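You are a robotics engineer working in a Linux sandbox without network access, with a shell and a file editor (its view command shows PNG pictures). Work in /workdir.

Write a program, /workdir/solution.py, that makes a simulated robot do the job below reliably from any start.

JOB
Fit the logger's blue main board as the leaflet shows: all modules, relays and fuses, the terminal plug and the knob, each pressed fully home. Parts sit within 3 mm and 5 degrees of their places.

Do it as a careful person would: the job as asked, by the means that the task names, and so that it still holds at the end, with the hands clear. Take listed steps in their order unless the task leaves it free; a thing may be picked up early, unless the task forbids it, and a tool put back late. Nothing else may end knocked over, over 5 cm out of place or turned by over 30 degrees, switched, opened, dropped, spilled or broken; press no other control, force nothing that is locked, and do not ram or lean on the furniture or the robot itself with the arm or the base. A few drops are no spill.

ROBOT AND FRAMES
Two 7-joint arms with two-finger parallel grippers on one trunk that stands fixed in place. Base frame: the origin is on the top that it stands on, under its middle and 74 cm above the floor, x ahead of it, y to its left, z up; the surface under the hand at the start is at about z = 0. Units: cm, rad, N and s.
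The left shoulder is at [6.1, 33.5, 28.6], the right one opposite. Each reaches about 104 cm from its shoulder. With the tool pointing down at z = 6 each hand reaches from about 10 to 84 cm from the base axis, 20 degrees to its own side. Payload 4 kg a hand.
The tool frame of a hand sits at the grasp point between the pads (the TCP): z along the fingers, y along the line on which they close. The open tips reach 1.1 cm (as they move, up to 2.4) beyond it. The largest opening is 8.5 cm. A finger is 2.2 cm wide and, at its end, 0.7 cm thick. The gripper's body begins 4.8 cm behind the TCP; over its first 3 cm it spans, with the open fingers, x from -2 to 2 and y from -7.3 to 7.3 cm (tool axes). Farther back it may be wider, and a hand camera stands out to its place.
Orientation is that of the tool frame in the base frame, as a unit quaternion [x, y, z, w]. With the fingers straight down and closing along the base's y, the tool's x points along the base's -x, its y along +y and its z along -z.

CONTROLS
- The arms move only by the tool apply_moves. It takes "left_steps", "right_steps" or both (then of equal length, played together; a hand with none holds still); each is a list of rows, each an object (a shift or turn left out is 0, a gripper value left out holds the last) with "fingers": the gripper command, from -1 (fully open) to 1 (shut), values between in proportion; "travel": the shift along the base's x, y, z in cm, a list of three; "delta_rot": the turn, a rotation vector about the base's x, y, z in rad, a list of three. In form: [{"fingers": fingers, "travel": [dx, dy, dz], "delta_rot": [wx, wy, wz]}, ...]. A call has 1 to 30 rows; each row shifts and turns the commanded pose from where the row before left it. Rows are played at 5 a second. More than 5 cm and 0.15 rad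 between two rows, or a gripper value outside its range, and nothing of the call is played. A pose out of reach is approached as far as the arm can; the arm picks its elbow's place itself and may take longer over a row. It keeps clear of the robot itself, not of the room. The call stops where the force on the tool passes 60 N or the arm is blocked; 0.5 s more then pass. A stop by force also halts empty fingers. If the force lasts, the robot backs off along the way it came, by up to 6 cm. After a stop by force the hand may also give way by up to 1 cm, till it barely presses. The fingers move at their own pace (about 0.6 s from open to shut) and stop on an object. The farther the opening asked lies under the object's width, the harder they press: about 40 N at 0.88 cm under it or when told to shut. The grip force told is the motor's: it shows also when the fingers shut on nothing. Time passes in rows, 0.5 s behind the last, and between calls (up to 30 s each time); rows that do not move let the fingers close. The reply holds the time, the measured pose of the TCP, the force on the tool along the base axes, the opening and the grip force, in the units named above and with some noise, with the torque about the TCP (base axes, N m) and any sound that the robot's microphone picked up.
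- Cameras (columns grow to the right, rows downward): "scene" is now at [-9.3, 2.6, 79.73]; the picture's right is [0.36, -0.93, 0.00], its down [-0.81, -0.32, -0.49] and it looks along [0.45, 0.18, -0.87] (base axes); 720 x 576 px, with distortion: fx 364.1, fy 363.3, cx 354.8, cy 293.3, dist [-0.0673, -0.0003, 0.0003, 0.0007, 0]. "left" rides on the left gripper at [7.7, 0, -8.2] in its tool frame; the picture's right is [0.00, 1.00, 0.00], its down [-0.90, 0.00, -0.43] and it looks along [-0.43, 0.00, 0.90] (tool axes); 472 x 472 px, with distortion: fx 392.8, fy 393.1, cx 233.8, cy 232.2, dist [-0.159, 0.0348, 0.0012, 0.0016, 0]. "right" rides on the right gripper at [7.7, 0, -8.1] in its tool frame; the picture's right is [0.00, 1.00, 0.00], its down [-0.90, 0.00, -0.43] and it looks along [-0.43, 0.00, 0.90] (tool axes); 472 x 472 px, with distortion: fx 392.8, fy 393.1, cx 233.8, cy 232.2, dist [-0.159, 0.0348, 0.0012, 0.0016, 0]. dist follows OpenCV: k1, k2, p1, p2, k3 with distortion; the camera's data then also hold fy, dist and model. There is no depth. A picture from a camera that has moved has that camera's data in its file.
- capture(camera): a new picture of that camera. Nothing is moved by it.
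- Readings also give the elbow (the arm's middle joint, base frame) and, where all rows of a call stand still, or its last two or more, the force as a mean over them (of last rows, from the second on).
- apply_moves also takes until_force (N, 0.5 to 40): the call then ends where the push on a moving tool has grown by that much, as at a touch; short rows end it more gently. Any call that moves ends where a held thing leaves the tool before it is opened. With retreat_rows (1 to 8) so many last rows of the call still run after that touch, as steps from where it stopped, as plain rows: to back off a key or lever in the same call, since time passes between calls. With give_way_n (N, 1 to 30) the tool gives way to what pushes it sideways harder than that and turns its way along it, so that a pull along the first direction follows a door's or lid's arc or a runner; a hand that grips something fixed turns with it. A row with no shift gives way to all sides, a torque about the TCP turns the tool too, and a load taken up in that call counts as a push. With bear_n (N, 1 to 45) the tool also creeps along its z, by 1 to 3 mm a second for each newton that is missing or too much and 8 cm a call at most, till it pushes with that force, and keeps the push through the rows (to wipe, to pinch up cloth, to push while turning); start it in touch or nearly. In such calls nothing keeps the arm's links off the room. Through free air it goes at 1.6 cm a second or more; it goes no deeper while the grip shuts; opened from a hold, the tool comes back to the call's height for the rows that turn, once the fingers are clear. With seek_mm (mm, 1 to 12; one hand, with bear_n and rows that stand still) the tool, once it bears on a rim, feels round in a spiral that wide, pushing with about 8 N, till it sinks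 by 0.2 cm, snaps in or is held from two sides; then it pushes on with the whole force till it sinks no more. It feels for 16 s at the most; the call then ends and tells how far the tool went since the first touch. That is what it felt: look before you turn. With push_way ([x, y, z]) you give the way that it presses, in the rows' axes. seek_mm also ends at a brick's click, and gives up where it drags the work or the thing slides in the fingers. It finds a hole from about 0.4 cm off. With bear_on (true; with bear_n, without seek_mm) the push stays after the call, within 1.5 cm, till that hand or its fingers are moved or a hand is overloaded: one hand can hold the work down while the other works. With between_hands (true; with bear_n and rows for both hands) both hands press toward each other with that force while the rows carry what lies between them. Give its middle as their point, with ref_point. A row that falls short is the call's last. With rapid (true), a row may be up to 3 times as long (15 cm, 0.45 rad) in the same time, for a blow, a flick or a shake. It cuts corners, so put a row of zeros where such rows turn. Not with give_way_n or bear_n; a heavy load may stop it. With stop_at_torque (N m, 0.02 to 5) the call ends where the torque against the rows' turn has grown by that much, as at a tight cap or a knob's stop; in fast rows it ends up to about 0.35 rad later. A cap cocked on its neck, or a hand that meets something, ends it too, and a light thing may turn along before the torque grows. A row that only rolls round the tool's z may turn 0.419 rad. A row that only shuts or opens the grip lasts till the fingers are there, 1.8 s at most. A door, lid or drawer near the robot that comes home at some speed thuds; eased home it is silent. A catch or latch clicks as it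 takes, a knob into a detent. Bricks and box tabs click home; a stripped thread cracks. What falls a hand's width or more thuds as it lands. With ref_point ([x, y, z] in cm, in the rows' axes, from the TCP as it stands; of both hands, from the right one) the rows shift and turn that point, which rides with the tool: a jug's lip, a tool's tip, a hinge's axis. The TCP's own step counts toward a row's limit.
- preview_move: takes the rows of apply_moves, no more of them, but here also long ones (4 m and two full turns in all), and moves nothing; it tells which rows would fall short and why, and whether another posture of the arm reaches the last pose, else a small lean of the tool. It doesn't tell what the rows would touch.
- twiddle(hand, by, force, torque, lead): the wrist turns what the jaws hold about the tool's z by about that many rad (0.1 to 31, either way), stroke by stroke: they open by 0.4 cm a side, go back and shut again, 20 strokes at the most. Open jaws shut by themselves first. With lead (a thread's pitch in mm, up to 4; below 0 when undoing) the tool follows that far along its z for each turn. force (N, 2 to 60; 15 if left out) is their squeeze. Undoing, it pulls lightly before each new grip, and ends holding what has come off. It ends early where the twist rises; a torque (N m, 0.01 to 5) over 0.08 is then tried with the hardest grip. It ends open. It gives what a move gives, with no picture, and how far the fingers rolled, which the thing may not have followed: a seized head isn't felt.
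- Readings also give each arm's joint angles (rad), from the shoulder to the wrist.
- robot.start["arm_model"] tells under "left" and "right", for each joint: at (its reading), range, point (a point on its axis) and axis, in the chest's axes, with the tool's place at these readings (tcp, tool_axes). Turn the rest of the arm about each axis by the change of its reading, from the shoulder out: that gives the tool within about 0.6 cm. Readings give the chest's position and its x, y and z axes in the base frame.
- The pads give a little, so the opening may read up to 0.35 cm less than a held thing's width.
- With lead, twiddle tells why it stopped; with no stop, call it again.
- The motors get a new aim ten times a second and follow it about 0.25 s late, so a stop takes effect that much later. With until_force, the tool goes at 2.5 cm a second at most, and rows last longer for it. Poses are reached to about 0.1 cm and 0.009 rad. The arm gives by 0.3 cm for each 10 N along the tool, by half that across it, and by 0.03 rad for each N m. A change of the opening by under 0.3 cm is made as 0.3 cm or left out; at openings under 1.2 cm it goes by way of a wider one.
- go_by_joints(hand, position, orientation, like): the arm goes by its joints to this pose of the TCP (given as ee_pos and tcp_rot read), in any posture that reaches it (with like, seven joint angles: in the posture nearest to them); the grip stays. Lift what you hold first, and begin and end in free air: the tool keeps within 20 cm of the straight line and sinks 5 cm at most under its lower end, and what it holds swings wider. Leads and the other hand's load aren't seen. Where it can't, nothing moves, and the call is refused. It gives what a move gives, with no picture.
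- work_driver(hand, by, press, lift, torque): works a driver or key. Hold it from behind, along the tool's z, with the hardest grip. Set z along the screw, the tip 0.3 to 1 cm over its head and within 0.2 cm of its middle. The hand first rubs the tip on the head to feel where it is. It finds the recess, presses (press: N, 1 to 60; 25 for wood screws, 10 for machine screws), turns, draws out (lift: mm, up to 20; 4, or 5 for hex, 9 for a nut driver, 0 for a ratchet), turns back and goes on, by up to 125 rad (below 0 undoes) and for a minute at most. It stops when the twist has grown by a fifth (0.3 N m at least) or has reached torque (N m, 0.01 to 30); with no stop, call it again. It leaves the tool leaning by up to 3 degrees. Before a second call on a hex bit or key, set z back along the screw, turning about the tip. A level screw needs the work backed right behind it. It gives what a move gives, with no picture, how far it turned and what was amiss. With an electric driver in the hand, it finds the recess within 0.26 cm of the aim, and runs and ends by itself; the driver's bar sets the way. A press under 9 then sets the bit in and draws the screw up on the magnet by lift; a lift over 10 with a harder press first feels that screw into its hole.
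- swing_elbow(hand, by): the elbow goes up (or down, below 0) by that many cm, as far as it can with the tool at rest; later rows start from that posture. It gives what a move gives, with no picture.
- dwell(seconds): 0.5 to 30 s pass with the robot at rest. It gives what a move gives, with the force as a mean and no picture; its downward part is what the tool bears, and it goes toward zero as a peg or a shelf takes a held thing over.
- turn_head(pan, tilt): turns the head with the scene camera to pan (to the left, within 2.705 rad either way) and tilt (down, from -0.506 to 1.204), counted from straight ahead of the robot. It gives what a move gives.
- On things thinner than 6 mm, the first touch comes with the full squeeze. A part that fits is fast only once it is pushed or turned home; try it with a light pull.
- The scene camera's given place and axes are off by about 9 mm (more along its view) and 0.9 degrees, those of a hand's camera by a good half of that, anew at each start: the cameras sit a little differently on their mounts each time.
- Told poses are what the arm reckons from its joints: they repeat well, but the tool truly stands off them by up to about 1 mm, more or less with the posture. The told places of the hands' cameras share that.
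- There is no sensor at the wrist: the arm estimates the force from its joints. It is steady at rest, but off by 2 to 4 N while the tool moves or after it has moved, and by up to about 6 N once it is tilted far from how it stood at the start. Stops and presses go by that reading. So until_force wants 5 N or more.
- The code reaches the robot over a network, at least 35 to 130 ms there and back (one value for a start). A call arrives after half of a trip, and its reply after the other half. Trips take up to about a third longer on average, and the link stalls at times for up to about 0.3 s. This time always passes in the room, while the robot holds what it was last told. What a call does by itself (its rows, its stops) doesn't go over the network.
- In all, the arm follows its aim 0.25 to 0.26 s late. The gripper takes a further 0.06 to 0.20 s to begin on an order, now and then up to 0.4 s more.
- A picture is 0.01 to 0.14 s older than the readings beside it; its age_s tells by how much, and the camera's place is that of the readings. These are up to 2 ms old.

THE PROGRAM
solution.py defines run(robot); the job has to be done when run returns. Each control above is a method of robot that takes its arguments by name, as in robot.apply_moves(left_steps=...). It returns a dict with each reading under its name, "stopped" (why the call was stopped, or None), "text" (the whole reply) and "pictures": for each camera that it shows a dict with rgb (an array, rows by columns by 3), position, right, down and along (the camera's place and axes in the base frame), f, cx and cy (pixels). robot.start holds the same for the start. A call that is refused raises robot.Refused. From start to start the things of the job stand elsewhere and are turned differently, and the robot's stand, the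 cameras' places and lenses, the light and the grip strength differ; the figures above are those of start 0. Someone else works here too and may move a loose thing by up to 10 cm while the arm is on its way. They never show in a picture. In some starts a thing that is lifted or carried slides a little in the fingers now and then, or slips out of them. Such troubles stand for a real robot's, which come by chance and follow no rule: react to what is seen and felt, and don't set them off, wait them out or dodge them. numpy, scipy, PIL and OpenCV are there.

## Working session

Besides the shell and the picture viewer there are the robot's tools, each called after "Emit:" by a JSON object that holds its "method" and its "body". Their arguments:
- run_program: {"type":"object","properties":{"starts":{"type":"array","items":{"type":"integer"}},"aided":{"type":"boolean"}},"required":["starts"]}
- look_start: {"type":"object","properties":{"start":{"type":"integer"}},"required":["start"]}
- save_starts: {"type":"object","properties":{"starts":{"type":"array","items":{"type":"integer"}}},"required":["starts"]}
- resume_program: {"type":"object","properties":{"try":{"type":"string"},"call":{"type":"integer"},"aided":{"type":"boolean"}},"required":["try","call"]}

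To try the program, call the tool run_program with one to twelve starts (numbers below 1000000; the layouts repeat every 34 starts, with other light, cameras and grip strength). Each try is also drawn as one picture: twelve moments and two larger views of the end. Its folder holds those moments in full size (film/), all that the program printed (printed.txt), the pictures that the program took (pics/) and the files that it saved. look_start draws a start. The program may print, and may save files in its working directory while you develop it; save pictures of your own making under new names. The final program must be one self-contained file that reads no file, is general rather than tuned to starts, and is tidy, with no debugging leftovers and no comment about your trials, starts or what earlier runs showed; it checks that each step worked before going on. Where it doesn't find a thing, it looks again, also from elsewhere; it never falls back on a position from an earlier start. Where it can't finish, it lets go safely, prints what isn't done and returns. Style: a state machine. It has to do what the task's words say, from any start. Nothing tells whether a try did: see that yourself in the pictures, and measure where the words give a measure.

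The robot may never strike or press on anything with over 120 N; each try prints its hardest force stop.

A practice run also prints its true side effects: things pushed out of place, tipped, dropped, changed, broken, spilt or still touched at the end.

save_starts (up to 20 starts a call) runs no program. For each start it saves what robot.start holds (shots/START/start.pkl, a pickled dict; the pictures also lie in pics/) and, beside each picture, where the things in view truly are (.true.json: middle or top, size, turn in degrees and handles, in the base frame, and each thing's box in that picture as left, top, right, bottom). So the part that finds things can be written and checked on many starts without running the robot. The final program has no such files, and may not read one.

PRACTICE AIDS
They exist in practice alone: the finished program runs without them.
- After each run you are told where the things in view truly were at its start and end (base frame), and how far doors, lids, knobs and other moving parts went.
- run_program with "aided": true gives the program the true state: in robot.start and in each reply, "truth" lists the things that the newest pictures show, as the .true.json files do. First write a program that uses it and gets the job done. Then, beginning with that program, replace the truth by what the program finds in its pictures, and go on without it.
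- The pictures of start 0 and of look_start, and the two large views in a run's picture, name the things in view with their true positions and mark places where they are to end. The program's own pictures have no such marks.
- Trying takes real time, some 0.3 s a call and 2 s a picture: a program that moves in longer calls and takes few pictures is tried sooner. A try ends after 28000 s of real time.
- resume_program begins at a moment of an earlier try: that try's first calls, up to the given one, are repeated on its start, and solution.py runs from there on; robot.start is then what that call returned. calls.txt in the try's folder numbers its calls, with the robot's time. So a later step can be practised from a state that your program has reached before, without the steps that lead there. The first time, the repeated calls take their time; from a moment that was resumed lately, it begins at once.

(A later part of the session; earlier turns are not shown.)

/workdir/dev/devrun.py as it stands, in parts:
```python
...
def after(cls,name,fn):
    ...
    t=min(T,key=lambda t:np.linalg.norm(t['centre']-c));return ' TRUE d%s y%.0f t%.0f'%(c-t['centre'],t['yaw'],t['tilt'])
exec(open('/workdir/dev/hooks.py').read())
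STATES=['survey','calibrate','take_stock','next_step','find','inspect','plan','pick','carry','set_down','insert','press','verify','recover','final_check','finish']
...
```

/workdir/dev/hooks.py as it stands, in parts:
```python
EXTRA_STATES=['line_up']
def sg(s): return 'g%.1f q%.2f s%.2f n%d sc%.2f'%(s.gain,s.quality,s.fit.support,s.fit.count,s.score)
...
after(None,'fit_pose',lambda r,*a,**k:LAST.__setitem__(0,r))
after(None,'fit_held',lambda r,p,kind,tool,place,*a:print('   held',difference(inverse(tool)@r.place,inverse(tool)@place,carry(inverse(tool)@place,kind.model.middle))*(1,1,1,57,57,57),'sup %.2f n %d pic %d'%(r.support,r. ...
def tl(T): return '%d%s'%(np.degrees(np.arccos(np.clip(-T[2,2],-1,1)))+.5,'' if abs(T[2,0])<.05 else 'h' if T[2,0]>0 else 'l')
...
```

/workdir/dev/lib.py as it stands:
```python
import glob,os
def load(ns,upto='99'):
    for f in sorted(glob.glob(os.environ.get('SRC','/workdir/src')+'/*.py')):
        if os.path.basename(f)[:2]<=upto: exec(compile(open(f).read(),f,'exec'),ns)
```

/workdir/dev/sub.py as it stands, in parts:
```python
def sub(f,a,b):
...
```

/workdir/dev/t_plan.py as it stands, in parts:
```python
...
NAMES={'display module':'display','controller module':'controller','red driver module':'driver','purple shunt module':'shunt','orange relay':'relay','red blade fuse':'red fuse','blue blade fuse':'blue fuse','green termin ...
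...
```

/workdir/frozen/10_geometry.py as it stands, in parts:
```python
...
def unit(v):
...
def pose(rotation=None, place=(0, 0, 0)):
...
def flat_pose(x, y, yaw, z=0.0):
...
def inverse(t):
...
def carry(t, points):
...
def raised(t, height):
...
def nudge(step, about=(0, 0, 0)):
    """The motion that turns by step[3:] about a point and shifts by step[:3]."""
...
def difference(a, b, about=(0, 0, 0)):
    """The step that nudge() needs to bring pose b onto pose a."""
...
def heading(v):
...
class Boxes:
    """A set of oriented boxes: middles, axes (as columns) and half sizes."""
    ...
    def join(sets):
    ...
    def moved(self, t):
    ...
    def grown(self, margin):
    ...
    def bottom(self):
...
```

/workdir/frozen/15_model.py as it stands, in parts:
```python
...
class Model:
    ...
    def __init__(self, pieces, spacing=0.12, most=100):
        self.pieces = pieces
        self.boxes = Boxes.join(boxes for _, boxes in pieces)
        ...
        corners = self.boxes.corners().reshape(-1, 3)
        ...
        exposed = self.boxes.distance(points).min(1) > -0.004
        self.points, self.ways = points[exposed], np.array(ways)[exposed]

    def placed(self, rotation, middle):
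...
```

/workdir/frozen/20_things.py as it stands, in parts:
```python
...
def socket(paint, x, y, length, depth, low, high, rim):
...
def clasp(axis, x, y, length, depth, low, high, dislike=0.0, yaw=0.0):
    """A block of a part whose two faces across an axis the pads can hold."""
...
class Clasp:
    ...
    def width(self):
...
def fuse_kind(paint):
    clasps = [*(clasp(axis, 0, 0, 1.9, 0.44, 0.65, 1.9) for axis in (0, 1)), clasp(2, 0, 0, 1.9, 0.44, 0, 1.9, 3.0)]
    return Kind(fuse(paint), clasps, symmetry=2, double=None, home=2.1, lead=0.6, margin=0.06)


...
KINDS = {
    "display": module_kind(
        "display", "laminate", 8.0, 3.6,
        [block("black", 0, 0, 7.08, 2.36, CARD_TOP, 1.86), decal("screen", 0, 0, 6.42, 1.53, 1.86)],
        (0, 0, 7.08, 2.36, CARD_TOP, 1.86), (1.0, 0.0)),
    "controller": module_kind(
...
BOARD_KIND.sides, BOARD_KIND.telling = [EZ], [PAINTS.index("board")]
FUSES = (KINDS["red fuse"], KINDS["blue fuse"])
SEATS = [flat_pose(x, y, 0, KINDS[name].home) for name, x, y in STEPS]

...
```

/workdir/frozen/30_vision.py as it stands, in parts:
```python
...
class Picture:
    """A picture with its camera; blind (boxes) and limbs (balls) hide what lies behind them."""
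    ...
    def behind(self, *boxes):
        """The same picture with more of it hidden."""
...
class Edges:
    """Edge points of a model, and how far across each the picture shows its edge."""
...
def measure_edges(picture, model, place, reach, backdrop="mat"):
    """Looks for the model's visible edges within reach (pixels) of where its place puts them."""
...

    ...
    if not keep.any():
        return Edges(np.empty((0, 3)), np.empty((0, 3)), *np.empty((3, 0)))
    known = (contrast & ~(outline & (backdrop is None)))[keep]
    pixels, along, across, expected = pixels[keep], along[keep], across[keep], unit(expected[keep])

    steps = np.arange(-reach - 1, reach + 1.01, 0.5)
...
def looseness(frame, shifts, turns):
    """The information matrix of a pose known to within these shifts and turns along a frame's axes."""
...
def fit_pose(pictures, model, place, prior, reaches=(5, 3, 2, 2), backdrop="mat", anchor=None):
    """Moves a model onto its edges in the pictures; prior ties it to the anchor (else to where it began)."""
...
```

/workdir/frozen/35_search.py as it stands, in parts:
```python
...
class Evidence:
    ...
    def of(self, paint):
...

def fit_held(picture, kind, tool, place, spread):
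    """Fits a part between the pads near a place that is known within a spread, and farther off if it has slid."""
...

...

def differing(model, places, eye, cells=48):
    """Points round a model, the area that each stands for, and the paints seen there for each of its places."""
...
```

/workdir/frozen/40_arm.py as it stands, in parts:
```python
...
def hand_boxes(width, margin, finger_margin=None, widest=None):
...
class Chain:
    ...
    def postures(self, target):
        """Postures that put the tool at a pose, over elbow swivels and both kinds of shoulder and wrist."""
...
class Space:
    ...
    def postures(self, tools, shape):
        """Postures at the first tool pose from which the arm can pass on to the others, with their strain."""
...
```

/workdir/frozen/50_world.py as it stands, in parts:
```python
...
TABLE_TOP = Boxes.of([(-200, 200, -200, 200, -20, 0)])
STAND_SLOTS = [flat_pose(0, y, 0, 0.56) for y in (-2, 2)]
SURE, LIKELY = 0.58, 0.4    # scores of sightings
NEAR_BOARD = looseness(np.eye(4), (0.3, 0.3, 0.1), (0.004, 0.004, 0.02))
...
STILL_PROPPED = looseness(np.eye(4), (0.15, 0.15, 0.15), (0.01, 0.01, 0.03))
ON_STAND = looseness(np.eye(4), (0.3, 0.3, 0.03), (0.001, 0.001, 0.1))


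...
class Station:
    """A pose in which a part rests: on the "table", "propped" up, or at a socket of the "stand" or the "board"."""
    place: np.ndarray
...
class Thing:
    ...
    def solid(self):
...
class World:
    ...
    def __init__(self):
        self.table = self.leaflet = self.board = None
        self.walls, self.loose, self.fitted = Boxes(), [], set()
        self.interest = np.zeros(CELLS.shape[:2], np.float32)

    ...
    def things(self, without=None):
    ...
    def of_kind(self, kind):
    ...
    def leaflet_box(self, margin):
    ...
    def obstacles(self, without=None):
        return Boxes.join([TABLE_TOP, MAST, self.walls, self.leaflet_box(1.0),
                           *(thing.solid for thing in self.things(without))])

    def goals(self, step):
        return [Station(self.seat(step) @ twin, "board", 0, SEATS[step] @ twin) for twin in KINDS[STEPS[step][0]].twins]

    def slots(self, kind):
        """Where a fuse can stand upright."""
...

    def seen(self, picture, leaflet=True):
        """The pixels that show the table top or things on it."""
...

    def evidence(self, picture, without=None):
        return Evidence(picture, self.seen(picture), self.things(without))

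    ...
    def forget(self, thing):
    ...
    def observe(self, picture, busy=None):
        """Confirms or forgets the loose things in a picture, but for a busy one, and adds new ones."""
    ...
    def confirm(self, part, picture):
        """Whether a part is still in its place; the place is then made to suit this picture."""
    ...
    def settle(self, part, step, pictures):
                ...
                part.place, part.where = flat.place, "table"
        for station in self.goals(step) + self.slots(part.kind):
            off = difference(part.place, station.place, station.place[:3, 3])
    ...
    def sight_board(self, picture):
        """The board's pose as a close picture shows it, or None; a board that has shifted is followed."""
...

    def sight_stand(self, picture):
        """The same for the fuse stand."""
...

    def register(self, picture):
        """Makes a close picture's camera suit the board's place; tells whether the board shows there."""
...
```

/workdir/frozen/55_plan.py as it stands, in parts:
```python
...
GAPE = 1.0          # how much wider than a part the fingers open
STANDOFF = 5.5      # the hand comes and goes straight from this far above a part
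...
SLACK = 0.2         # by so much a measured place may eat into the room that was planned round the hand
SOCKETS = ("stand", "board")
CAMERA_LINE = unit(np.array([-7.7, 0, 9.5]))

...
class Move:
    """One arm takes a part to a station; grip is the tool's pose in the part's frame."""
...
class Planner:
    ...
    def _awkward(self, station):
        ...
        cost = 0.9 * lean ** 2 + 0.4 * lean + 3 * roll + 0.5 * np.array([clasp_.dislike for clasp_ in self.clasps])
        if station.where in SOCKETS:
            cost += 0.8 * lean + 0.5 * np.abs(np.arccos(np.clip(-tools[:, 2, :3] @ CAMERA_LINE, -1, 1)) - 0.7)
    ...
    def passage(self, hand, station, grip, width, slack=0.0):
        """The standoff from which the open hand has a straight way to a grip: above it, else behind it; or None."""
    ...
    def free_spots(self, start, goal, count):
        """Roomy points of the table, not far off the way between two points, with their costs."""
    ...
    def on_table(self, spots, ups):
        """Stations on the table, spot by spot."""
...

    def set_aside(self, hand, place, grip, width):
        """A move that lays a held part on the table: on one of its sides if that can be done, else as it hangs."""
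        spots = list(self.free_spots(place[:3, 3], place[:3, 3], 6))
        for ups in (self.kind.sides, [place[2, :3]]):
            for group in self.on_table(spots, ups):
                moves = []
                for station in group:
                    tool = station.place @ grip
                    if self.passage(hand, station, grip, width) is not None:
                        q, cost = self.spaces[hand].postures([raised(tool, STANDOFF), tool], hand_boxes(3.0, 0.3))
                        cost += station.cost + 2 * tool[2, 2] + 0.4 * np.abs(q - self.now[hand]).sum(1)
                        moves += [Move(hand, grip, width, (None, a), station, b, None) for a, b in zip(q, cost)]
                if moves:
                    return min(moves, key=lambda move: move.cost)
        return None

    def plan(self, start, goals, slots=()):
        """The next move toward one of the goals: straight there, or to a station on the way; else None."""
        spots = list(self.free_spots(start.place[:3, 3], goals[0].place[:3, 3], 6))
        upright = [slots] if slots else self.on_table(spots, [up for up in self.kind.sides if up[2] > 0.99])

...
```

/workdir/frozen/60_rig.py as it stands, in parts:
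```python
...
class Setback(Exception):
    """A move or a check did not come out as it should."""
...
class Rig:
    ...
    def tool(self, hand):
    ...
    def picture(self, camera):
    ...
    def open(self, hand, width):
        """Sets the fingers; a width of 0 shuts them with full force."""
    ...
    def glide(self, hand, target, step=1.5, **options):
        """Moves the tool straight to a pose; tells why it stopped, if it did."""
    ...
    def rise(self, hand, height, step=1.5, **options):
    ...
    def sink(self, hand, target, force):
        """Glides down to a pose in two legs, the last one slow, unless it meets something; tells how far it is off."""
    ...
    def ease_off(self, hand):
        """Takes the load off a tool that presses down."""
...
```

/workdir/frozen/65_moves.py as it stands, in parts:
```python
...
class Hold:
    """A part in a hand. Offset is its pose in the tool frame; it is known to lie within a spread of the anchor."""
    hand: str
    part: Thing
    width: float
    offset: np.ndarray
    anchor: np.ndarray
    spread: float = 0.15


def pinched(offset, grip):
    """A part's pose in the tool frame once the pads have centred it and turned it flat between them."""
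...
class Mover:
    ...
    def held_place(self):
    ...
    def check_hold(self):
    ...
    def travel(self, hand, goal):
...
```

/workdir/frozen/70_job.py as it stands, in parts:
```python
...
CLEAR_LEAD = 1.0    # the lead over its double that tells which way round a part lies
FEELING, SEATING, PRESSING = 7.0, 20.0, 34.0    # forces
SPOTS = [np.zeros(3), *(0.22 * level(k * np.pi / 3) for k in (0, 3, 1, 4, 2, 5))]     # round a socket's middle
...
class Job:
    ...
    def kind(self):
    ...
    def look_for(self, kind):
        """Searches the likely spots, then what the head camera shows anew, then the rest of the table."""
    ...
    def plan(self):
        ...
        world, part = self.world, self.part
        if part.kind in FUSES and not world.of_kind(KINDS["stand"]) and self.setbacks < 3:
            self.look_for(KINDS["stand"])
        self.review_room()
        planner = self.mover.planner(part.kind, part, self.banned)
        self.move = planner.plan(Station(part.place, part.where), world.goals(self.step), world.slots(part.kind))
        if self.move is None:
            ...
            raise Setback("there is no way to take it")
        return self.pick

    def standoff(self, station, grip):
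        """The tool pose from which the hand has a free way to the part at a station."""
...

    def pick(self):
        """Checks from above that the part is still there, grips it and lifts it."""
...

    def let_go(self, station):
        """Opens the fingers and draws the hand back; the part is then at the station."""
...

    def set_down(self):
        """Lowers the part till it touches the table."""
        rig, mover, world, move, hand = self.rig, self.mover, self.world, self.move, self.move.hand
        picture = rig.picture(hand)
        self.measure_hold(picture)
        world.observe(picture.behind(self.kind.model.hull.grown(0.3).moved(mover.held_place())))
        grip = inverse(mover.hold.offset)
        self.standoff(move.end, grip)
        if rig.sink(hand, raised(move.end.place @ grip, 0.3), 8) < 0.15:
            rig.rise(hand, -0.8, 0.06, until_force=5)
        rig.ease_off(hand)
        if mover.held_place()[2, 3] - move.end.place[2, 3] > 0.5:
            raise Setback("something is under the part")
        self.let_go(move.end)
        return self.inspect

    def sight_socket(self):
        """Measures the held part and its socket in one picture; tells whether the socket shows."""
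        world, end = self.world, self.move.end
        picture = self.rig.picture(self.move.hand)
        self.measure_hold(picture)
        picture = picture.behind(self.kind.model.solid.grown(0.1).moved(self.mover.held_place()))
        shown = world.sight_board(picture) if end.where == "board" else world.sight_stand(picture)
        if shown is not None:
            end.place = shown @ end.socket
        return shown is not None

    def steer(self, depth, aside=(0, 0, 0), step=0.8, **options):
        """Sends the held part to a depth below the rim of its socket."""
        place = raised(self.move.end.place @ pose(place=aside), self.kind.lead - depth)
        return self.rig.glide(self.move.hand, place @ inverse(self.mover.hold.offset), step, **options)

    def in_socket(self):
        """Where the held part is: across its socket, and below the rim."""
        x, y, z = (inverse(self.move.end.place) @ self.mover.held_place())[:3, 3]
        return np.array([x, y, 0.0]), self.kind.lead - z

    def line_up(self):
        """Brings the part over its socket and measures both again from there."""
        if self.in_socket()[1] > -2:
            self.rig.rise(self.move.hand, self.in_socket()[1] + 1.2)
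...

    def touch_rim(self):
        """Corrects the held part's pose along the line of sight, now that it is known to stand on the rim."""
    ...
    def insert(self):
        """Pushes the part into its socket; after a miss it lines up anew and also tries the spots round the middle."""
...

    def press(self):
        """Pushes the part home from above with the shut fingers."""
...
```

```bash
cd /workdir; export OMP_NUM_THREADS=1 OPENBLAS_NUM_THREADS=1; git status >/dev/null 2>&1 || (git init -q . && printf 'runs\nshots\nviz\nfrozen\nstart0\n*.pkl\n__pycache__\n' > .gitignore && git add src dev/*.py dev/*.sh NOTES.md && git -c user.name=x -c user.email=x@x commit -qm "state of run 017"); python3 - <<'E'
import sys;sys.path.insert(0,'dev')
from sub import sub
sub('src/15_model.py','''        self.points, self.ways = points[exposed], np.array(ways)[exposed]
''','''        self.points, self.ways, self.shifts = points[exposed], np.array(ways)[exposed], np.zeros(exposed.sum())

    def as_seen(self, edges):
        """The model with only those edge points that a picture showed, and with how far off each one showed."""
        seen, clear = copy.copy(self), (edges.weight > 0.15) & (np.abs(edges.offset) < 2.2)
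        index = edges.index[clear]
        seen.points, seen.ways, seen.shifts = self.points[index], self.ways[index], edges.offset[clear]
        return seen
''')
sub('src/30_vision.py','''        return Edges(np.empty((0, 3)), np.empty((0, 3)), *np.empty((3, 0)))
    known = (contrast & ~(outline & (backdrop is None)))[keep]
    pixels, along, across, expected = pixels[keep], along[keep], across[keep], unit(expected[keep])
''','''        return Edges(np.empty((0, 3)), np.empty((0, 3)), np.empty(0), np.empty(0), index[keep])
    known = (contrast & ~(outline & (backdrop is None)))[keep]
    pixels = pixels + model.shifts[index, None] * across
    pixels, along, across, expected = pixels[keep], along[keep], across[keep], unit(expected[keep])
''')
s=open('src/35_search.py').read()
a=s.index('def fit_held');b=s.index('def differing')
s=s[:a]+'''def fit_gripped(picture, model, tool, place):
    """Fits a part that the pads have just closed on; returns its pose and the model as this picture shows it."""
    prior = looseness(tool, (0.03, 0.1, 0.03), (0.01, 0.003, 0.01))
    prior[2, 2] += 0.02 ** -2
    fit = fit_pose([picture], model, place, prior, (7, 5, 3, 2), None)
    return fit, model.as_seen(measure_edges(picture, model, fit.place, 3, None))


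def fit_held(picture, model, tool, place):
    """Follows a part between the pads: where it was, unless the picture agrees clearly better with a slide."""
    def fit(start, spread, swing, reaches):
        return fit_pose([picture], model, start, looseness(tool, (spread, 0.1, spread), (0.01, swing, 0.01)), reaches, None)

    near = fit(place, 0.015, 0.003, (5, 3, 2))
    if near.support > 0.85:
        return near
    middle = carry(place, model.middle)
    across = np.cross(unit(middle - picture.eye), tool[:3, 1])
    starts = [nudge(np.r_[across * shift, tool[:3, 1] * swing], middle) @ place
              for shift in np.linspace(-0.8, 0.8, 9) for swing in (-0.15, 0, 0.15)]
    rough = sorted((fit(start, 0.2, 0.05, (5, 3)) for start in starts), key=lambda found: -found.count)
    far = max((fit(found.place, 0.2, 0.05, (3, 2, 2)) for found in rough[:4]), key=lambda found: found.count)
    return far if far.support > near.support + 0.12 and far.count > near.count else near


'''+s[b:]
open('src/35_search.py','w').write(s)
E
cat > /tmp/c.py <<'E'
import sys;sys.path.insert(0,'/workdir/dev')
import lib;lib.load(globals())
import pickle,time
np.set_printoptions(precision=2,suppress=True,linewidth=220)
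def mk(r):
    p=Picture.__new__(Picture);p.__dict__.update(r['pic']);p.blind=Boxes(**r['pic']['blind']);p.smooth=p.smooth.astype(np.float32);return p.behind(Boxes(**r['around']))
for R in ('17_0','17_1','17_2'):
  for H in pickle.load(open('/tmp/held_%s.pkl'%R,'rb')):
    k=KINDS[H[0]['kind']];r=H[0];a0=carry(r['anchor'],k.model.middle)
    f,m=fit_gripped(mk(r),k.model,r['tool'],r['tool']@r['anchor']);off=o0=inverse(r['tool'])@f.place
    T=lambda r:np.round(carry(inverse(r['tool']),r['truth']['centre'])-a0,2) if r['truth'] else None
    print(R,r['kind'],r['n'],'T',T(r),'grip',difference(off,r['anchor'],a0)*(1,1,1,57,57,57),'sup %.2f n %d marks %d'%(f.support,f.count,len(m.points)))
    for r in H[1:5]:
        t=time.time();f=fit_held(mk(r),m,r['tool'],r['tool']@off);off=inverse(r['tool'])@f.place
        print('      ',r['n'],'dT',None if T(r) is None or T(H[0]) is None else T(r)-T(H[0]),'d',difference(off,o0,a0)*(1,1,1,57,57,57),'sup %.2f n %d %.1fs'%(f.support,f.count,time.time()-t))
E
python3 /tmp/c.py
```

```text
17_0 display 96 T [ 0.07 -0.03 -0.14] grip [-0.04  0.08 -0.01 -0.14  0.1  -0.08] sup 0.89 n 254 marks 267
       100 dT [-0.04  0.    0.02] d [-0.08 -0.15 -0.05  0.05 -0.98  0.08] sup 0.89 n 231 0.3s
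       102 dT [-0.09 -0.01  0.  ] d [-0.08 -0.16 -0.05  0.15 -0.96  0.02] sup 0.86 n 225 0.0s
17_0 controller 127 T [-0.   -0.05 -0.07] grip [-0.04 -0.07 -0.    0.04  0.01 -0.08] sup 0.81 n 118 marks 129
       130 dT [-0.08  0.06 -0.02] d [-0.11 -0.02 -0.04  0.18 -0.78  0.03] sup 0.93 n 113 0.3s
       132 dT [-0.06  0.09 -0.01] d [-0.13  0.03 -0.05  0.24 -0.74  0.17] sup 0.90 n 110 0.0s
17_0 driver 159 T [-0.02  0.   -0.11] grip [ 0.02 -0.06  0.   -0.01 -0.09  0.05] sup 0.80 n 255 marks 276
       161 dT [-0.04  0.02 -0.05] d [-0.06  0.11 -0.05 -0.02  0.2  -0.03] sup 0.96 n 251 0.0s
       163 dT [-0.02 -0.01 -0.03] d [-0.06  0.13 -0.04 -0.04  0.14 -0.05] sup 0.94 n 246 0.0s
       167 dT [-0.02  0.02  0.02] d [-0.07  0.13 -0.04 -0.01  0.15 -0.03] sup 0.94 n 245 0.0s
       169 dT [0.02 0.05 0.  ] d [-0.04  0.11 -0.03 -0.02  0.11 -0.03] sup 0.94 n 246 0.0s
17_0 shunt 197 T [-0.11 -0.02 -0.06] grip [-0.   -0.04  0.01 -0.05  0.01  0.06] sup 0.77 n 111 marks 131
       199 dT [ 0.01  0.01 -0.01] d [-0.03  0.01 -0.02 -0.    0.07  0.03] sup 0.91 n 115 0.0s
17_0 shunt 225 T [ 0.05 -0.01 -0.09] grip [-0.01 -0.05 -0.    0.09 -0.01 -0.13] sup 0.62 n 72 marks 79
       228 dT [-0.15  0.04 -0.01] d [-0.14  0.1   0.    0.01 -0.22 -0.03] sup 0.95 n 73 0.1s
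       230 dT [-0.11  0.05 -0.05] d [-0.14  0.11 -0.    0.02 -0.22 -0.07] sup 0.78 n 60 0.1s
       234 dT [-0.1   0.04  0.02] d [-0.16  0.11 -0.02 -0.05 -0.2   0.03] sup 0.90 n 69 0.0s
       236 dT [-0.12 -0.02 -0.05] d [-0.16  0.09 -0.02 -0.05 -0.2  -0.  ] sup 0.84 n 65 0.1s
17_0 relay 265 T [ 0.03 -0.05  0.03] grip [-0.   -0.12  0.01 -0.03 -0.07  0.03] sup 0.80 n 107 marks 129
       269 dT [ 0.01  0.01 -0.03] d [ 0.07  0.04  0.04 -0.03 -0.11  0.06] sup 0.85 n 109 0.0s
       271 dT [ 0.09  0.06 -0.05] d [ 0.08  0.06  0.04 -0.02 -0.08 -0.01] sup 0.75 n 96 0.2s
17_0 relay 300 T [ 0.02  0.05 -0.25] grip [-0.09  0.02 -0.02 -0.06  0.08  0.1 ] sup 0.64 n 98 marks 155
       305 dT [-0.04 -0.04  0.02] d [-0.03 -0.06 -0.03  0.06  0.03 -0.11] sup 0.90 n 137 0.0s
17_0 relay 331 T [-0.09  0.07 -0.07] grip [-0.08  0.03 -0.01  0.15 -0.01 -0.15] sup 0.63 n 76 marks 96
       334 dT [ 0.06 -0.02 -0.03] d [-0.02 -0.06 -0.01  0.01 -0.02  0.01] sup 0.87 n 81 0.0s
       336 dT [ 0.03 -0.14 -0.01] d [-0.   -0.11  0.    0.02 -0.06 -0.  ] sup 0.78 n 73 0.2s
17_0 red fuse 524 T [ 0.16  0.11 -0.  ] grip [ 0.09  0.14  0.06 -0.01 -0.01 -0.02] sup 0.46 n 57 marks 119
       530 dT [ 0.1   0.   -0.05] d [ 0.04 -0.    0.03 -0.11 -0.01  0.08] sup 0.86 n 102 0.0s
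       532 dT [ 0.1  -0.03  0.02] d [ 0.06  0.    0.04 -0.09 -0.01  0.03] sup 0.85 n 101 0.2s
       536 dT [ 0.04  0.   -0.11] d [ 0.    0.01  0.    0.4   0.15 -0.61] sup 0.85 n 95 0.2s
       538 dT [ 0.08 -0.1  -0.09] d [ 0.01 -0.06  0.01  0.62  0.15 -0.91] sup 0.89 n 90 0.0s
17_0 blue fuse 565 T [-0.07 -0.03 -0.01] grip [-0.    0.02 -0.   -0.03 -0.02  0.02] sup 0.68 n 58 marks 84
       571 dT [-0.03  0.03  0.  ] d [-0.1  -0.14 -0.03  0.02 -0.13  0.07] sup 0.99 n 78 0.2s
       573 dT [-0.04  0.04 -0.01] d [-0.11 -0.15 -0.03  0.01 -0.08  0.09] sup 0.95 n 72 0.0s
       577 dT [0.01 0.03 0.01] d [-0.06 -0.09 -0.09  0.02 -1.62  0.04] sup 0.90 n 73 0.2s
       579 dT [-0.09  0.   -0.05] d [-0.12 -0.13 -0.12 -0.   -1.57  0.1 ] sup 0.91 n 71 0.0s
17_0 blue fuse 613 T [-0.05 -0.06 -0.12] grip [-0.05 -0.08 -0.02  0.07  0.03 -0.1 ] sup 0.58 n 49 marks 85
       618 dT [-0.05  0.1   0.  ] d [-0.14  0.   -0.21 -0.02 -1.53  0.08] sup 0.86 n 71 0.2s
       620 dT [-0.08  0.1  -0.05] d [-0.13 -0.   -0.2   0.11 -1.51 -0.11] sup 0.87 n 72 0.0s
17_1 display 107 T [-0.05  0.   -0.18] grip [-0.13  0.06 -0.01  0.05  0.15  0.2 ] sup 0.81 n 228 marks 274
       109 dT [0.   0.02 0.04] d [ 0.01  0.01  0.   -0.04 -0.01  0.09] sup 0.95 n 261 0.0s
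17_1 controller 190 T [-0.05  0.06 -0.11] grip [ 0.06  0.09  0.02 -0.06 -0.04  0.51] sup 0.56 n 123 marks 206
       193 dT [ 0.02 -0.03  0.05] d [-0.15 -0.07  0.08 -0.15 -3.32 -0.07] sup 0.52 n 100 0.3s
       195 dT [ 0.01 -0.04 -0.02] d [-0.14 -0.15  0.09 -0.05 -3.37 -0.2 ] sup 0.68 n 132 0.3s
17_1 driver 222 T [-0.05 -0.01 -0.12] grip [-0.    0.03 -0.   -0.04 -0.01  0.18] sup 0.60 n 184 marks 235
17_1 driver 268 T [-0.13  0.   -0.16] grip [ 0.02  0.04  0.01  0.09 -0.16 -0.08] sup 0.64 n 202 marks 248
       270 dT [0.02 0.05 0.05] d [ 0.    0.04 -0.01 -0.01  0.06 -0.05] sup 0.83 n 206 0.4s
17_1 driver 297 T [-0.12 -0.01 -0.22] grip [-0.02 -0.01 -0.03 -0.34 -0.13 -0.12] sup 0.44 n 193 marks 314
       302 dT [0.09 0.   0.03] d [-0.06 -0.   -0.05 -0.08  0.02  0.16] sup 0.60 n 188 0.4s
       304 dT [0.06 0.01 0.13] d [-0.03  0.05 -0.01 -0.1   0.02  0.22] sup 0.60 n 183 0.4s
       308 dT [ 0.05  0.03 -0.01] d [-0.05  0.03 -0.03 -0.03  0.06  0.28] sup 0.49 n 148 0.3s
       310 dT [0.02 0.02 0.05] d [-0.05  0.02 -0.03 -0.01  0.02  0.33] sup 0.55 n 169 0.4s
17_1 driver 370 T [-0.08  0.03 -0.09] grip [ 0.03  0.1   0.01 -0.2  -0.02  0.98] sup 0.85 n 271 marks 289
       372 dT [-0.07 -0.02  0.42] d [-0.07 -0.19  0.4   0.28 -1.2  -0.93] sup 0.92 n 257 0.4s
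       374 dT [ 0.   -0.06  0.43] d [-0.04 -0.18  0.42  0.3  -1.3  -1.13] sup 0.91 n 254 0.0s
17_1 shunt 402 T [-0.08 -0.06 -0.1 ] grip [-0.    0.02  0.   -0.23  0.    0.23] sup 0.61 n 59 marks 67
       406 dT [-0.06  0.12  0.31] d [-0.01 -0.12  0.26  0.53 -0.69 -0.18] sup 0.98 n 65 0.2s
       408 dT [-0.01  0.06  0.27] d [ 0.   -0.08  0.27  0.59 -0.72 -0.14] sup 0.94 n 63 0.0s
17_1 relay 437 T [ 0.01 -0.02  0.06] grip [-0.   -0.03 -0.01 -0.01  0.03  0.04] sup 0.72 n 110 marks 144
       442 dT [-0.44  0.08  0.38] d [-0.52  0.02  0.52 -0.19 -7.68  0.29] sup 0.94 n 132 0.2s
       444 dT [-0.46  0.05  0.3 ] d [-0.53 -0.04  0.51 -0.18 -7.65  0.3 ] sup 0.90 n 127 0.0s
17_1 relay 470 T [-0.01 -0.04 -0.18] grip [-0.03  0.02 -0.03  0.21 -0.04 -0.18] sup 0.72 n 107 marks 149
       475 dT [ 0.   -0.04 -0.09] d [ 0.04  0.01  0.03 -0.26 -0.06  0.27] sup 0.82 n 122 0.2s
       477 dT [ 0.03  0.01 -0.07] d [ 0.04  0.04  0.03 -0.35  0.02  0.37] sup 0.90 n 132 0.0s
17_1 red fuse 508 T [-0.35  0.08 -0.02] grip [-0.03 -0.01 -0.    0.05 -0.01 -0.06] sup 0.13 n 12 marks 28
       513 dT [ 0.08  0.02 -0.06] d [-0.27  0.1  -0.16 -0.02  4.25 -0.04] sup 0.72 n 18 0.2s
17_2 display 106 T [ 0.04  0.   -0.04] grip [-0.01 -0.03  0.01 -0.07 -0.05  0.02] sup 0.69 n 198 marks 237
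       108 dT [-0.01 -0.05 -0.07] d [-0.    0.09 -0.    0.19  0.04 -0.  ] sup 0.83 n 197 0.3s
       110 dT [ 0.06 -0.03 -0.04] d [ 0.01  0.09 -0.    0.13 -0.01 -0.04] sup 0.81 n 193 0.3s
       153 dT [-0.01  0.54  0.19] d [ 0.41  0.05  0.34  0.15 12.02 -0.08] sup 0.26 n 62 0.3s
       155 dT [0.   0.56 0.12] d [ 0.56  0.07  0.61  0.18 21.47 -0.08] sup 0.26 n 59 0.3s
17_2 driver 180 T [ 0.    0.01 -0.13] grip [ 0.02 -0.07 -0.   -0.18  0.04  0.08] sup 0.57 n 167 marks 229
       182 dT [ 0.02 -0.03  0.07] d [-0.01 -0.01 -0.01  0.12  0.06 -0.12] sup 0.98 n 223 0.0s
       184 dT [0.11 0.   0.04] d [ 0.   -0.02  0.01  0.18  0.03 -0.06] sup 0.96 n 219 0.0s
17_2 shunt 213 T [-0.04 -0.   -0.09] grip [-0.05 -0.08 -0.01  0.2   0.01 -0.29] sup 0.66 n 87 marks 107
       217 dT [ 0.08 -0.09 -0.02] d [-0.03 -0.02 -0.02  0.02  0.03 -0.04] sup 0.86 n 91 0.0s
       219 dT [ 0.08 -0.07 -0.01] d [-0.04 -0.01 -0.03 -0.03  0.04  0.03] sup 0.82 n 87 0.2s
17_2 relay 246 T [-0.06 -0.05 -0.26] grip [-0.07  0.07 -0.03  0.19  0.   -0.12] sup 0.74 n 111 marks 150
       251 dT [-0.02  0.05 -0.02] d [-0.05 -0.03 -0.04 -0.    0.01 -0.03] sup 0.84 n 124 0.2s
       253 dT [ 0.    0.06 -0.03] d [-0.08 -0.01 -0.06  0.01 -0.07  0.02] sup 0.84 n 125 0.2s
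17_2 relay 293 T [-0.03 -0.08 -0.04] grip [ 0.   -0.07 -0.    0.07  0.02 -0.11] sup 0.67 n 102 marks 136
       297 dT [ 0.08  0.15 -0.05] d [-0.05  0.05 -0.04 -0.05  0.09  0.12] sup 0.98 n 111 0.0s
       299 dT [ 0.04  0.11 -0.04] d [-0.04  0.03 -0.03 -0.08  0.08  0.16] sup 0.96 n 77 0.0s
       303 dT [ 0.1   0.07 -0.03] d [-0.03  0.04 -0.02 -0.1   0.06  0.19] sup 0.94 n 32 0.0s
       305 dT [0.07 0.09 0.  ] d [-0.04  0.05 -0.02 -0.12  0.08  0.22] sup 0.91 n 31 0.0s
17_2 relay 384 T [-0.03  0.07 -0.01] grip [ 0.03  0.01  0.01  0.09  0.06 -0.1 ] sup 0.80 n 83 marks 100
       386 dT [-0.02 -0.04 -0.06] d [ 0.02 -0.01  0.01  0.02  0.06 -0.05] sup 0.90 n 90 0.0s
       388 dT [-0.06 -0.04 -0.01] d [ 0.01 -0.02  0.   -0.05  0.13  0.04] sup 0.73 n 73 0.2s
17_2 red fuse 416 T [-0.18 -0.04 -0.11] grip [ 0.01  0.02  0.   -0.03  0.    0.06] sup 0.24 n 16 marks 27
       420 dT [-0.08 -0.01  0.08] d [-0.17  0.   -0.12 -0.   -2.62  0.  ] sup 0.84 n 21 0.1s
       422 dT [-0.05 -0.06 -0.04] d [ 0.46 -0.02  0.27  0.02  1.96 -0.05] sup 0.96 n 26 0.1s
       426 dT [-0.1   0.   -0.06] d [ 0.45 -0.03  0.25  0.13 10.11 -0.22] sup 0.89 n 24 0.1s
       428 dT [-0.1   0.    0.07] d [ 0.42 -0.03  0.25  0.24  6.03 -0.37] sup 0.81 n 22 0.1s
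17_2 red fuse 498 T [-0.06  0.02 -0.06] grip [-0.    0.    0.   -0.01 -0.01  0.01] sup 0.38 n 22 marks 28
       503 dT [ 0.02 -0.05 -0.03] d [ 0.45  0.    0.33 -0.02 -6.15  0.04] sup 0.89 n 25 0.1s
       505 dT [ 0.01  0.03 -0.06] d [ 0.12  0.    0.15 -0.07 -0.02  0.12] sup 0.93 n 26 0.1s
       508 dT [ 0.08  0.02 -0.03] d [ 0.5   0.    0.42 -0.03 -5.6   0.03] sup 0.89 n 25 0.1s
       510 dT [ 0.   -0.06 -0.02] d [ 0.51  0.    0.43 -0.02 -5.6  -0.01] sup 0.89 n 25 0.0s
17_2 red fuse 550 T [ 0.2  -0.03 -0.01] grip [ 0.01  0.01  0.   -0.03  0.    0.04] sup 0.06 n 4 marks 13
       555 dT [-0.11 -0.02  0.07] d [ 0.08 -0.    0.06  0.05  8.47 -0.06] sup 0.85 n 11 0.1s
       557 dT [-0.14  0.03  0.01] d [ 0.08 -0.    0.06  0.07  8.47 -0.09] sup 0.77 n 10 0.1s
       560 dT [-0.15 -0.04  0.04] d [ 0.08 -0.    0.06  0.08  8.47 -0.1 ] sup 0.69 n 9 0.1s
       562 dT [-0.19  0.04  0.09] d [ 0.5  -0.    0.36  0.01 16.95 -0.03] sup 0.77 n 10 0.1sbash: git: command not found
```

```bash
cd /workdir; mkdir -p bak; cp -r frozen bak/run017; python3 - <<'E'
import sys;sys.path.insert(0,'dev')
from sub import sub
# fuses: the pads hold the body, clear of its wider cap
sub('src/20_things.py','''    clasps = [*(clasp(axis, 0, 0, 1.9, 0.44, 0.65, 1.9) for axis in (0, 1)), clasp(2, 0, 0, 1.9, 0.44, 0, 1.9, 3.0)]
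''','''    """At its ends a fuse is held by the body alone: on the cap, which stands proud, it would twist."""
    clasps = [clasp(0, 0, 0, 1.8, 0.41, 0.65, 1.55), clasp(1, 0, 0, 1.9, 0.44, 0.65, 1.9),
              clasp(2, 0, 0, 1.9, 0.44, 0, 1.9, 3.0)]
''')
sub('src/20_things.py','''FUSES = (KINDS["red fuse"], KINDS["blue fuse"])
''','')
sub('src/35_search.py','''    prior = looseness(tool, (0.03, 0.1, 0.03), (0.01, 0.003, 0.01))
''','''    prior = looseness(tool, (0.03, 0.1, 0.03), (0.02, 0.003, 0.02))
''')
sub('src/35_search.py','''    if near.support > 0.85:
        return near
''','''    if near.support > 0.85 or len(model.points) < 40:
        return near
''')
sub('src/35_search.py','far.support > near.support + 0.12 and far.count > near.count','far.support > max(near.support + 0.15, 0.55) and far.count > near.count')
# no stand
sub('src/50_world.py','''STAND_SLOTS = [flat_pose(0, y, 0, 0.56) for y in (-2, 2)]
''','')
sub('src/50_world.py','''ON_STAND = looseness(np.eye(4), (0.3, 0.3, 0.03), (0.001, 0.001, 0.1))
''','')
sub('src/50_world.py','''"propped" up, or at a socket of the "stand" or the "board"."""''','''"propped" up, or at a socket of the "board"."""''')
s=open('src/50_world.py').read()
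a=s.index('    def slots(');b=s.index('    def seen(');s=s[:a]+s[b:]
a=s.index('    def sight_stand(');b=s.index('    def register(');s=s[:a]+s[b:]
s=s.replace('self.goals(step) + self.slots(part.kind)','self.goals(step)')
open('src/50_world.py','w').write(s)
s=open('src/55_plan.py').read()
s=s.replace('SOCKETS = ("stand", "board")\n','').replace('station.where in SOCKETS','station.where == "board"')
s=s.replace('def plan(self, start, goals, slots=()):','def plan(self, start, goals):').replace('[slots] if slots else self.on_table','self.on_table')
a=s.index('    def set_aside(');b=s.index('    def plan(')
s=s[:a]+'''    def set_aside(self, hand, place, grip, width):
        """A move that lays a held part on the table: on one of its sides if that can be done, else as it hangs."""
        spots = list(self.free_spots(place[:3, 3], place[:3, 3], 6))
        shape = hand_boxes(width, 0.4, 0.03, width + GAPE)
        for ups, most in ((self.kind.sides, 0.4), ([place[2, :3]], 2.0)):
            for group in self.on_table(spots, ups):
                moves = []
                for station in group:
                    lift = max(-shape.moved(station.place @ grip).bottom(), 0)
                    station.place = raised(station.place, lift)
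                    tool = station.place @ grip
                    if lift < most and self.passage(hand, station, grip, width) is not None:
                        q, cost = self.spaces[hand].postures([raised(tool, STANDOFF), tool], hand_boxes(3.0, 0.3))
                        cost += station.cost + lift + 2 * tool[2, 2] + 0.4 * np.abs(q - self.now[hand]).sum(1)
                        moves += [Move(hand, grip, width, (None, a), station, b, None) for a, b in zip(q, cost)]
                if moves:
                    return min(moves, key=lambda move: move.cost)
        return None

'''+s[b:]
open('src/55_plan.py','w').write(s)

sub('src/65_moves.py','''    """A part in a hand. Offset is its pose in the tool frame; it is known to lie within a spread of the anchor."""
    hand: str
    part: Thing
    width: float
    offset: np.ndarray
    anchor: np.ndarray
    spread: float = 0.15
''','''    """A part in a hand: its pose in the tool frame, and its model as the hand's camera saw it when it was gripped."""
    hand: str
    part: Thing
    width: float
    offset: np.ndarray
    model: Model
''')
sub('src/70_job.py','''        if part.kind in FUSES and not world.of_kind(KINDS["stand"]) and self.setbacks < 3:
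            self.look_for(KINDS["stand"])
''','')
sub('src/70_job.py',', world.goals(self.step), world.slots(part.kind))',', world.goals(self.step))')
s=open('src/70_job.py').read()
a=s.index('    def pick(self)');b=s.index('    def let_go(')
s=s[:a]+'''    def approach(self):
        """Checks from above that the part is still there, and brings the open fingers down round it."""
        rig, world, part, move, hand = self.rig, self.world, self.part, self.move, self.move.hand
        rig.open(hand, move.width + GAPE)
        self.mover.travel(hand, move.postures[0])
        picture = rig.picture(hand)
        self.banned.add(move.key)
        if not world.confirm(part, picture):
            raise Setback("it doesn't show where it was measured")
        world.observe(picture, part)
        rig.glide(hand, self.standoff(Station(part.place, part.where), move.grip))
        if rig.sink(hand, part.place @ move.grip, 10) > 0.3:
            raise Setback("the fingers met something on their way to the part")
        return self.pick

    def pick(self):
        """Grips the part, notes how it looks in the fingers and lifts it."""
        rig, world, part, move, hand = self.rig, self.world, self.part, self.move, self.move.hand
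        rig.open(hand, 0)
        tool = rig.tool(hand)
        expected = tool @ pinched(inverse(tool) @ part.place, move.grip)
        fit, model = fit_gripped(world.masked(rig.picture(hand), part), self.kind.model, tool, expected)
        if not -0.4 < rig.width(hand) - move.width < 0.25 or fit.support < 0.35:
            rig.open(hand, move.width + GAPE)
            raise Setback("the fingers did not close on the part as planned")
        self.mover.hold = Hold(hand, part, rig.width(hand), inverse(tool) @ fit.place, model)
        world.forget(part)
        if rig.rise(hand, STANDOFF):
            raise Setback("the part would not lift")
        self.banned.discard(move.key)
        return self.carry

    def measure_hold(self):
        """Follows the part in the fingers; returns the picture with the part blanked out."""
        hold = self.mover.hold
        self.mover.check_hold()
        picture, tool = self.rig.picture(hold.hand), self.rig.tool(hold.hand)
        fit = fit_held(self.world.masked(picture), hold.model, tool, tool @ hold.offset)
        if fit.support > 0.4:
            hold.offset = inverse(tool) @ fit.place
        elif self.move.end.where == "board":
            raise Setback("the part is not in the fingers as it should be")
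        return picture.behind(self.kind.model.solid.grown(0.1).moved(fit.place))

    def carry(self):
        """Takes the part to above its next station."""
        self.mover.travel(self.move.hand, self.move.postures[1])
        return self.line_up if self.move.end.where == "board" else self.set_down

'''+s[b:]
a=s.index('    def set_down(self)');b=s.index('    def press(')
s=s[:a]+'''    def set_down(self):
        """Lowers the part till it touches the table."""
        rig, mover, world, move, hand = self.rig, self.mover, self.world, self.move, self.move.hand
        world.observe(self.measure_hold().behind(self.kind.model.hull.grown(0.5).moved(mover.held_place())))
        grip = inverse(mover.hold.offset)
        self.standoff(move.end, move.grip)
        if rig.sink(hand, raised(move.end.place @ grip, 0.3), 8) < 0.15:
            rig.rise(hand, -0.8, 0.06, until_force=5)
        rig.ease_off(hand)
        if mover.shape(hand, 0).moved(rig.tool(hand)).bottom() > 0.9:
            world.note_obstacle(mover.held_place()[:3, 3])
            raise Setback("something is under the part")
        self.let_go(move.end)
        return self.inspect

    def sight_socket(self):
        """Measures the held part and its socket in one picture, and makes sure that there is room for the hand."""
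        end, shown = self.move.end, self.world.sight_board(self.measure_hold())
        end.place = (self.world.board if shown is None else shown) @ end.socket
        self.standoff(end, inverse(self.mover.hold.offset))

    def steer(self, depth, aside=(0, 0, 0), step=0.8, **options):
        """Sends the held part to a depth below the rim of its socket."""
        place = raised(self.move.end.place @ pose(place=aside), self.kind.lead - depth)
        return self.rig.glide(self.move.hand, place @ inverse(self.mover.hold.offset), step, **options)

    def in_socket(self):
        """Where the held part is: across its socket, and below the rim."""
        x, y, z = (inverse(self.move.end.place) @ self.mover.held_place())[:3, 3]
        return np.array([x, y, 0.0]), self.kind.lead - z

    def line_up(self):
        """Brings the part over its socket and measures both again from there."""
        if self.in_socket()[1] > -2:
            self.rig.rise(self.move.hand, self.in_socket()[1] + 1.2)
        self.sight_socket()
        if self.steer(-0.8, until_force=10):
            raise Setback("something is in the way over the socket")
        self.sight_socket()
        self.steer(-0.35, until_force=FEELING)
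        self.rig.snapped = False
        return self.insert

    def push(self, aside):
        """Pushes the held part down at a spot of its socket; tells whether it has gone in."""
        rig, lead = self.rig, self.kind.lead
        for force in (SEATING, 1.4 * SEATING):
            self.steer(lead + force * GIVE, aside, 0.1, until_force=force)
            if rig.snapped:
                return True
            if self.in_socket()[1] > 0.3 * lead:
                self.measure_hold()
            aside, depth = self.in_socket()
            if depth > lead + 0.3:
                raise Setback("the part has passed by its socket")
            if depth < 0.3 * lead or np.linalg.norm(aside) > 0.35:
                return False
        return True

    def insert(self):
        """Pushes the part into its socket; after a miss it lines up anew and also tries the spots round the middle."""
        end, again = self.move.end, self.misses % 2
        for index, aside in enumerate(SPOTS if again else SPOTS[:1]):
            if index:
                self.rig.rise(self.move.hand, self.in_socket()[1] + 0.3)
                self.steer(-0.3, aside)
            if self.push(aside):
                self.rig.ease_off(self.move.hand)
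                self.let_go(end)
                return self.verify
        self.misses += 1
        if not again:
            return self.line_up
        self.banned.add(self.move.key)
        self.mover.hold.part.lead = -CLEAR_LEAD * (self.misses % 4 == 0)
        raise Setback("the part does not go into its socket")

'''+s[b:]
s=s.replace("        return self.pick\n\n    def standoff","        return self.approach\n\n    def standoff")
open('src/70_job.py','w').write(s)
sub('src/50_world.py','''    def evidence(self, picture, without=None):
''','''    def masked(self, picture, without=None):
        """The picture without what the known things hide."""
        return picture.behind(*(thing.solid for thing in self.things(without)))

    def evidence(self, picture, without=None):
''')
sub('src/50_world.py','''        self.walls, self.loose, self.fitted = Boxes(), [], set()
''','''        self.walls, self.felt, self.loose, self.fitted = Boxes(), Boxes(), [], set()
''')
sub('src/50_world.py','[TABLE_TOP, MAST, self.walls, self.leaflet_box(1.0),','[TABLE_TOP, MAST, self.walls, self.felt, self.leaflet_box(1.0),')
sub('src/50_world.py','''    def goals(self, step):''','''    def note_obstacle(self, point):
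        self.felt = Boxes.join([self.felt, Boxes.of([(-0.5, 0.5, -0.5, 0.5, 0, 0.5)]).moved(flat_pose(*point[:2], 0))])

    def goals(self, step):''')
s=open('dev/hooks.py').read()
s=s.replace("EXTRA_STATES=['line_up']","EXTRA_STATES=['line_up','approach']")
s='\n'.join(l for l in s.split('\n') if 'sight_stand' not in l and 'touch_rim' not in l and "'fit_held'" not in l)
s+='''
def tin(tool,place,model):
    c=carry(place,model.middle);T=[t for t in rec().truth if NAMES.get(t['name'])==nm(J[0].kind)]
    if not T: return ''
    t=min(T,key=lambda t:np.linalg.norm(t['centre']-c));return 'TRUE d%s y%.0f/%.0f t%.0f/%.0f'%(c-t['centre'],t['yaw'],np.degrees(heading(place[:3,0])),t['tilt'],np.degrees(np.arccos(np.clip(place[2,2],-1,1))))
def dd(r,tool,place,model): return difference(inverse(tool)@r.place,inverse(tool)@place,carry(inverse(tool)@place,model.middle))*(1,1,1,57,57,57)
after(None,'fit_held',lambda r,p,m,tool,place:print('   held',dd(r,tool,place,m),'sup %.2f n %d pic %d'%(r.support,r.count,rec().pics),tin(tool,r.place,m)))
after(None,'fit_gripped',lambda r,p,m,tool,place:print('   gripped',dd(r[0],tool,place,m),'sup %.2f n %d marks %d pic %d'%(r[0].support,r[0].count,len(r[1].points),rec().pics),tin(tool,r[0].place,m)))
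'''
open('dev/hooks.py','w').write(s)
E
cat dev/t_plan.py; grep -n 'FUSES\|slots\|SOCKETS' src/*
```

```text
import sys,pickle,time;sys.path.insert(0,'/workdir/dev')
import lib;lib.load(globals(),'59')
np.set_printoptions(precision=1,suppress=True,linewidth=170)
ALL=pickle.load(open('/workdir/dev/allt.pkl','rb'));TB=pickle.load(open('/workdir/dev/tables.pkl','rb'))
NAMES={'display module':'display','controller module':'controller','red driver module':'driver','purple shunt module':'shunt','orange relay':'relay','red blade fuse':'red fuse','blue blade fuse':'blue fuse','green terminal plug':'plug','silver knob':'knob','fuse stand':'stand'}
def setup(n):
    s=pickle.load(open('/workdir/shots/%d/start.pkl'%n,'rb'));w=World();w.table=Table.__new__(Table);w.table.place,w.table.half=TB[n][:2];w.walls=Boxes(*TB[n][2])
    for t in ALL[n]:
        F=flat_pose(*t['centre'][:2],np.radians(t['yaw']))
        if 'leaflet' in t['name']: w.leaflet=F
        elif 'board' in t['name']: w.board=F
        else:
            k=KINDS[NAMES[t['name']]];w.loose.append(Thing(k,k.model.laid(F[:3,:3]@turn(EX*np.radians(t['tilt'])),*t['centre'][:2])))
    C={h:Chain(s['arm_model'][h],np.array(s['chest position'])) for h in('left','right')}
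    P={h:parked(Space(C[h],w.obstacles(),np.empty((0,4)))) for h in C}
    return w,C,P
O={'left':'right','right':'left'}
def solve(w,C,P,th,step):
    out=[];t0=time.time()
    for k in range(5):
        sp={h:Space(C[h],w.obstacles(th),arm_balls(C[O[h]],P[O[h]])) for h in C}
        m=Planner(th.kind,sp,P,w.table).plan(Station(th.place),w.goals(step),w.slots(th.kind))
        if m is None: out.append('FAIL');break
        a,b=th.place@m.grip,m.end.place@m.grip;tl=lambda T:'%d%s'%(np.degrees(np.arccos(np.clip(-T[2,2],-1,1)))+.5,'' if abs(T[2,0])<.05 else 'h' if T[2,0]>0 else 'l')
        out.append('%s%s>%s%s%s:%.1f'%(m.hand[0].upper(),tl(a),tl(b),m.end.where[0],'' if m.end.place[2,2]>.9 else '_',m.cost));th.place=m.end.place
        if m.end.where=='board': break
    else: out.append('FAIL loop')
    return ' '.join(out)+(' (%.0fs)'%(time.time()-t0) if time.time()-t0>5 else '')
if __name__=='__main__':
  for n in eval(sys.argv[1]):
    w,C,P=setup(n);line=[]
    for step,(name,x,y) in enumerate(STEPS):
        c=[t for t in w.loose if t.kind is KINDS[name]]
        if c: line.append(name[:4]+' '+solve(w,C,P,c[0],step));w.loose.remove(c[0])
        w.fitted.add(step)
    print(n,[P[h][[0,1,3]] for h in P],' | '.join(line),flush=True)
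```

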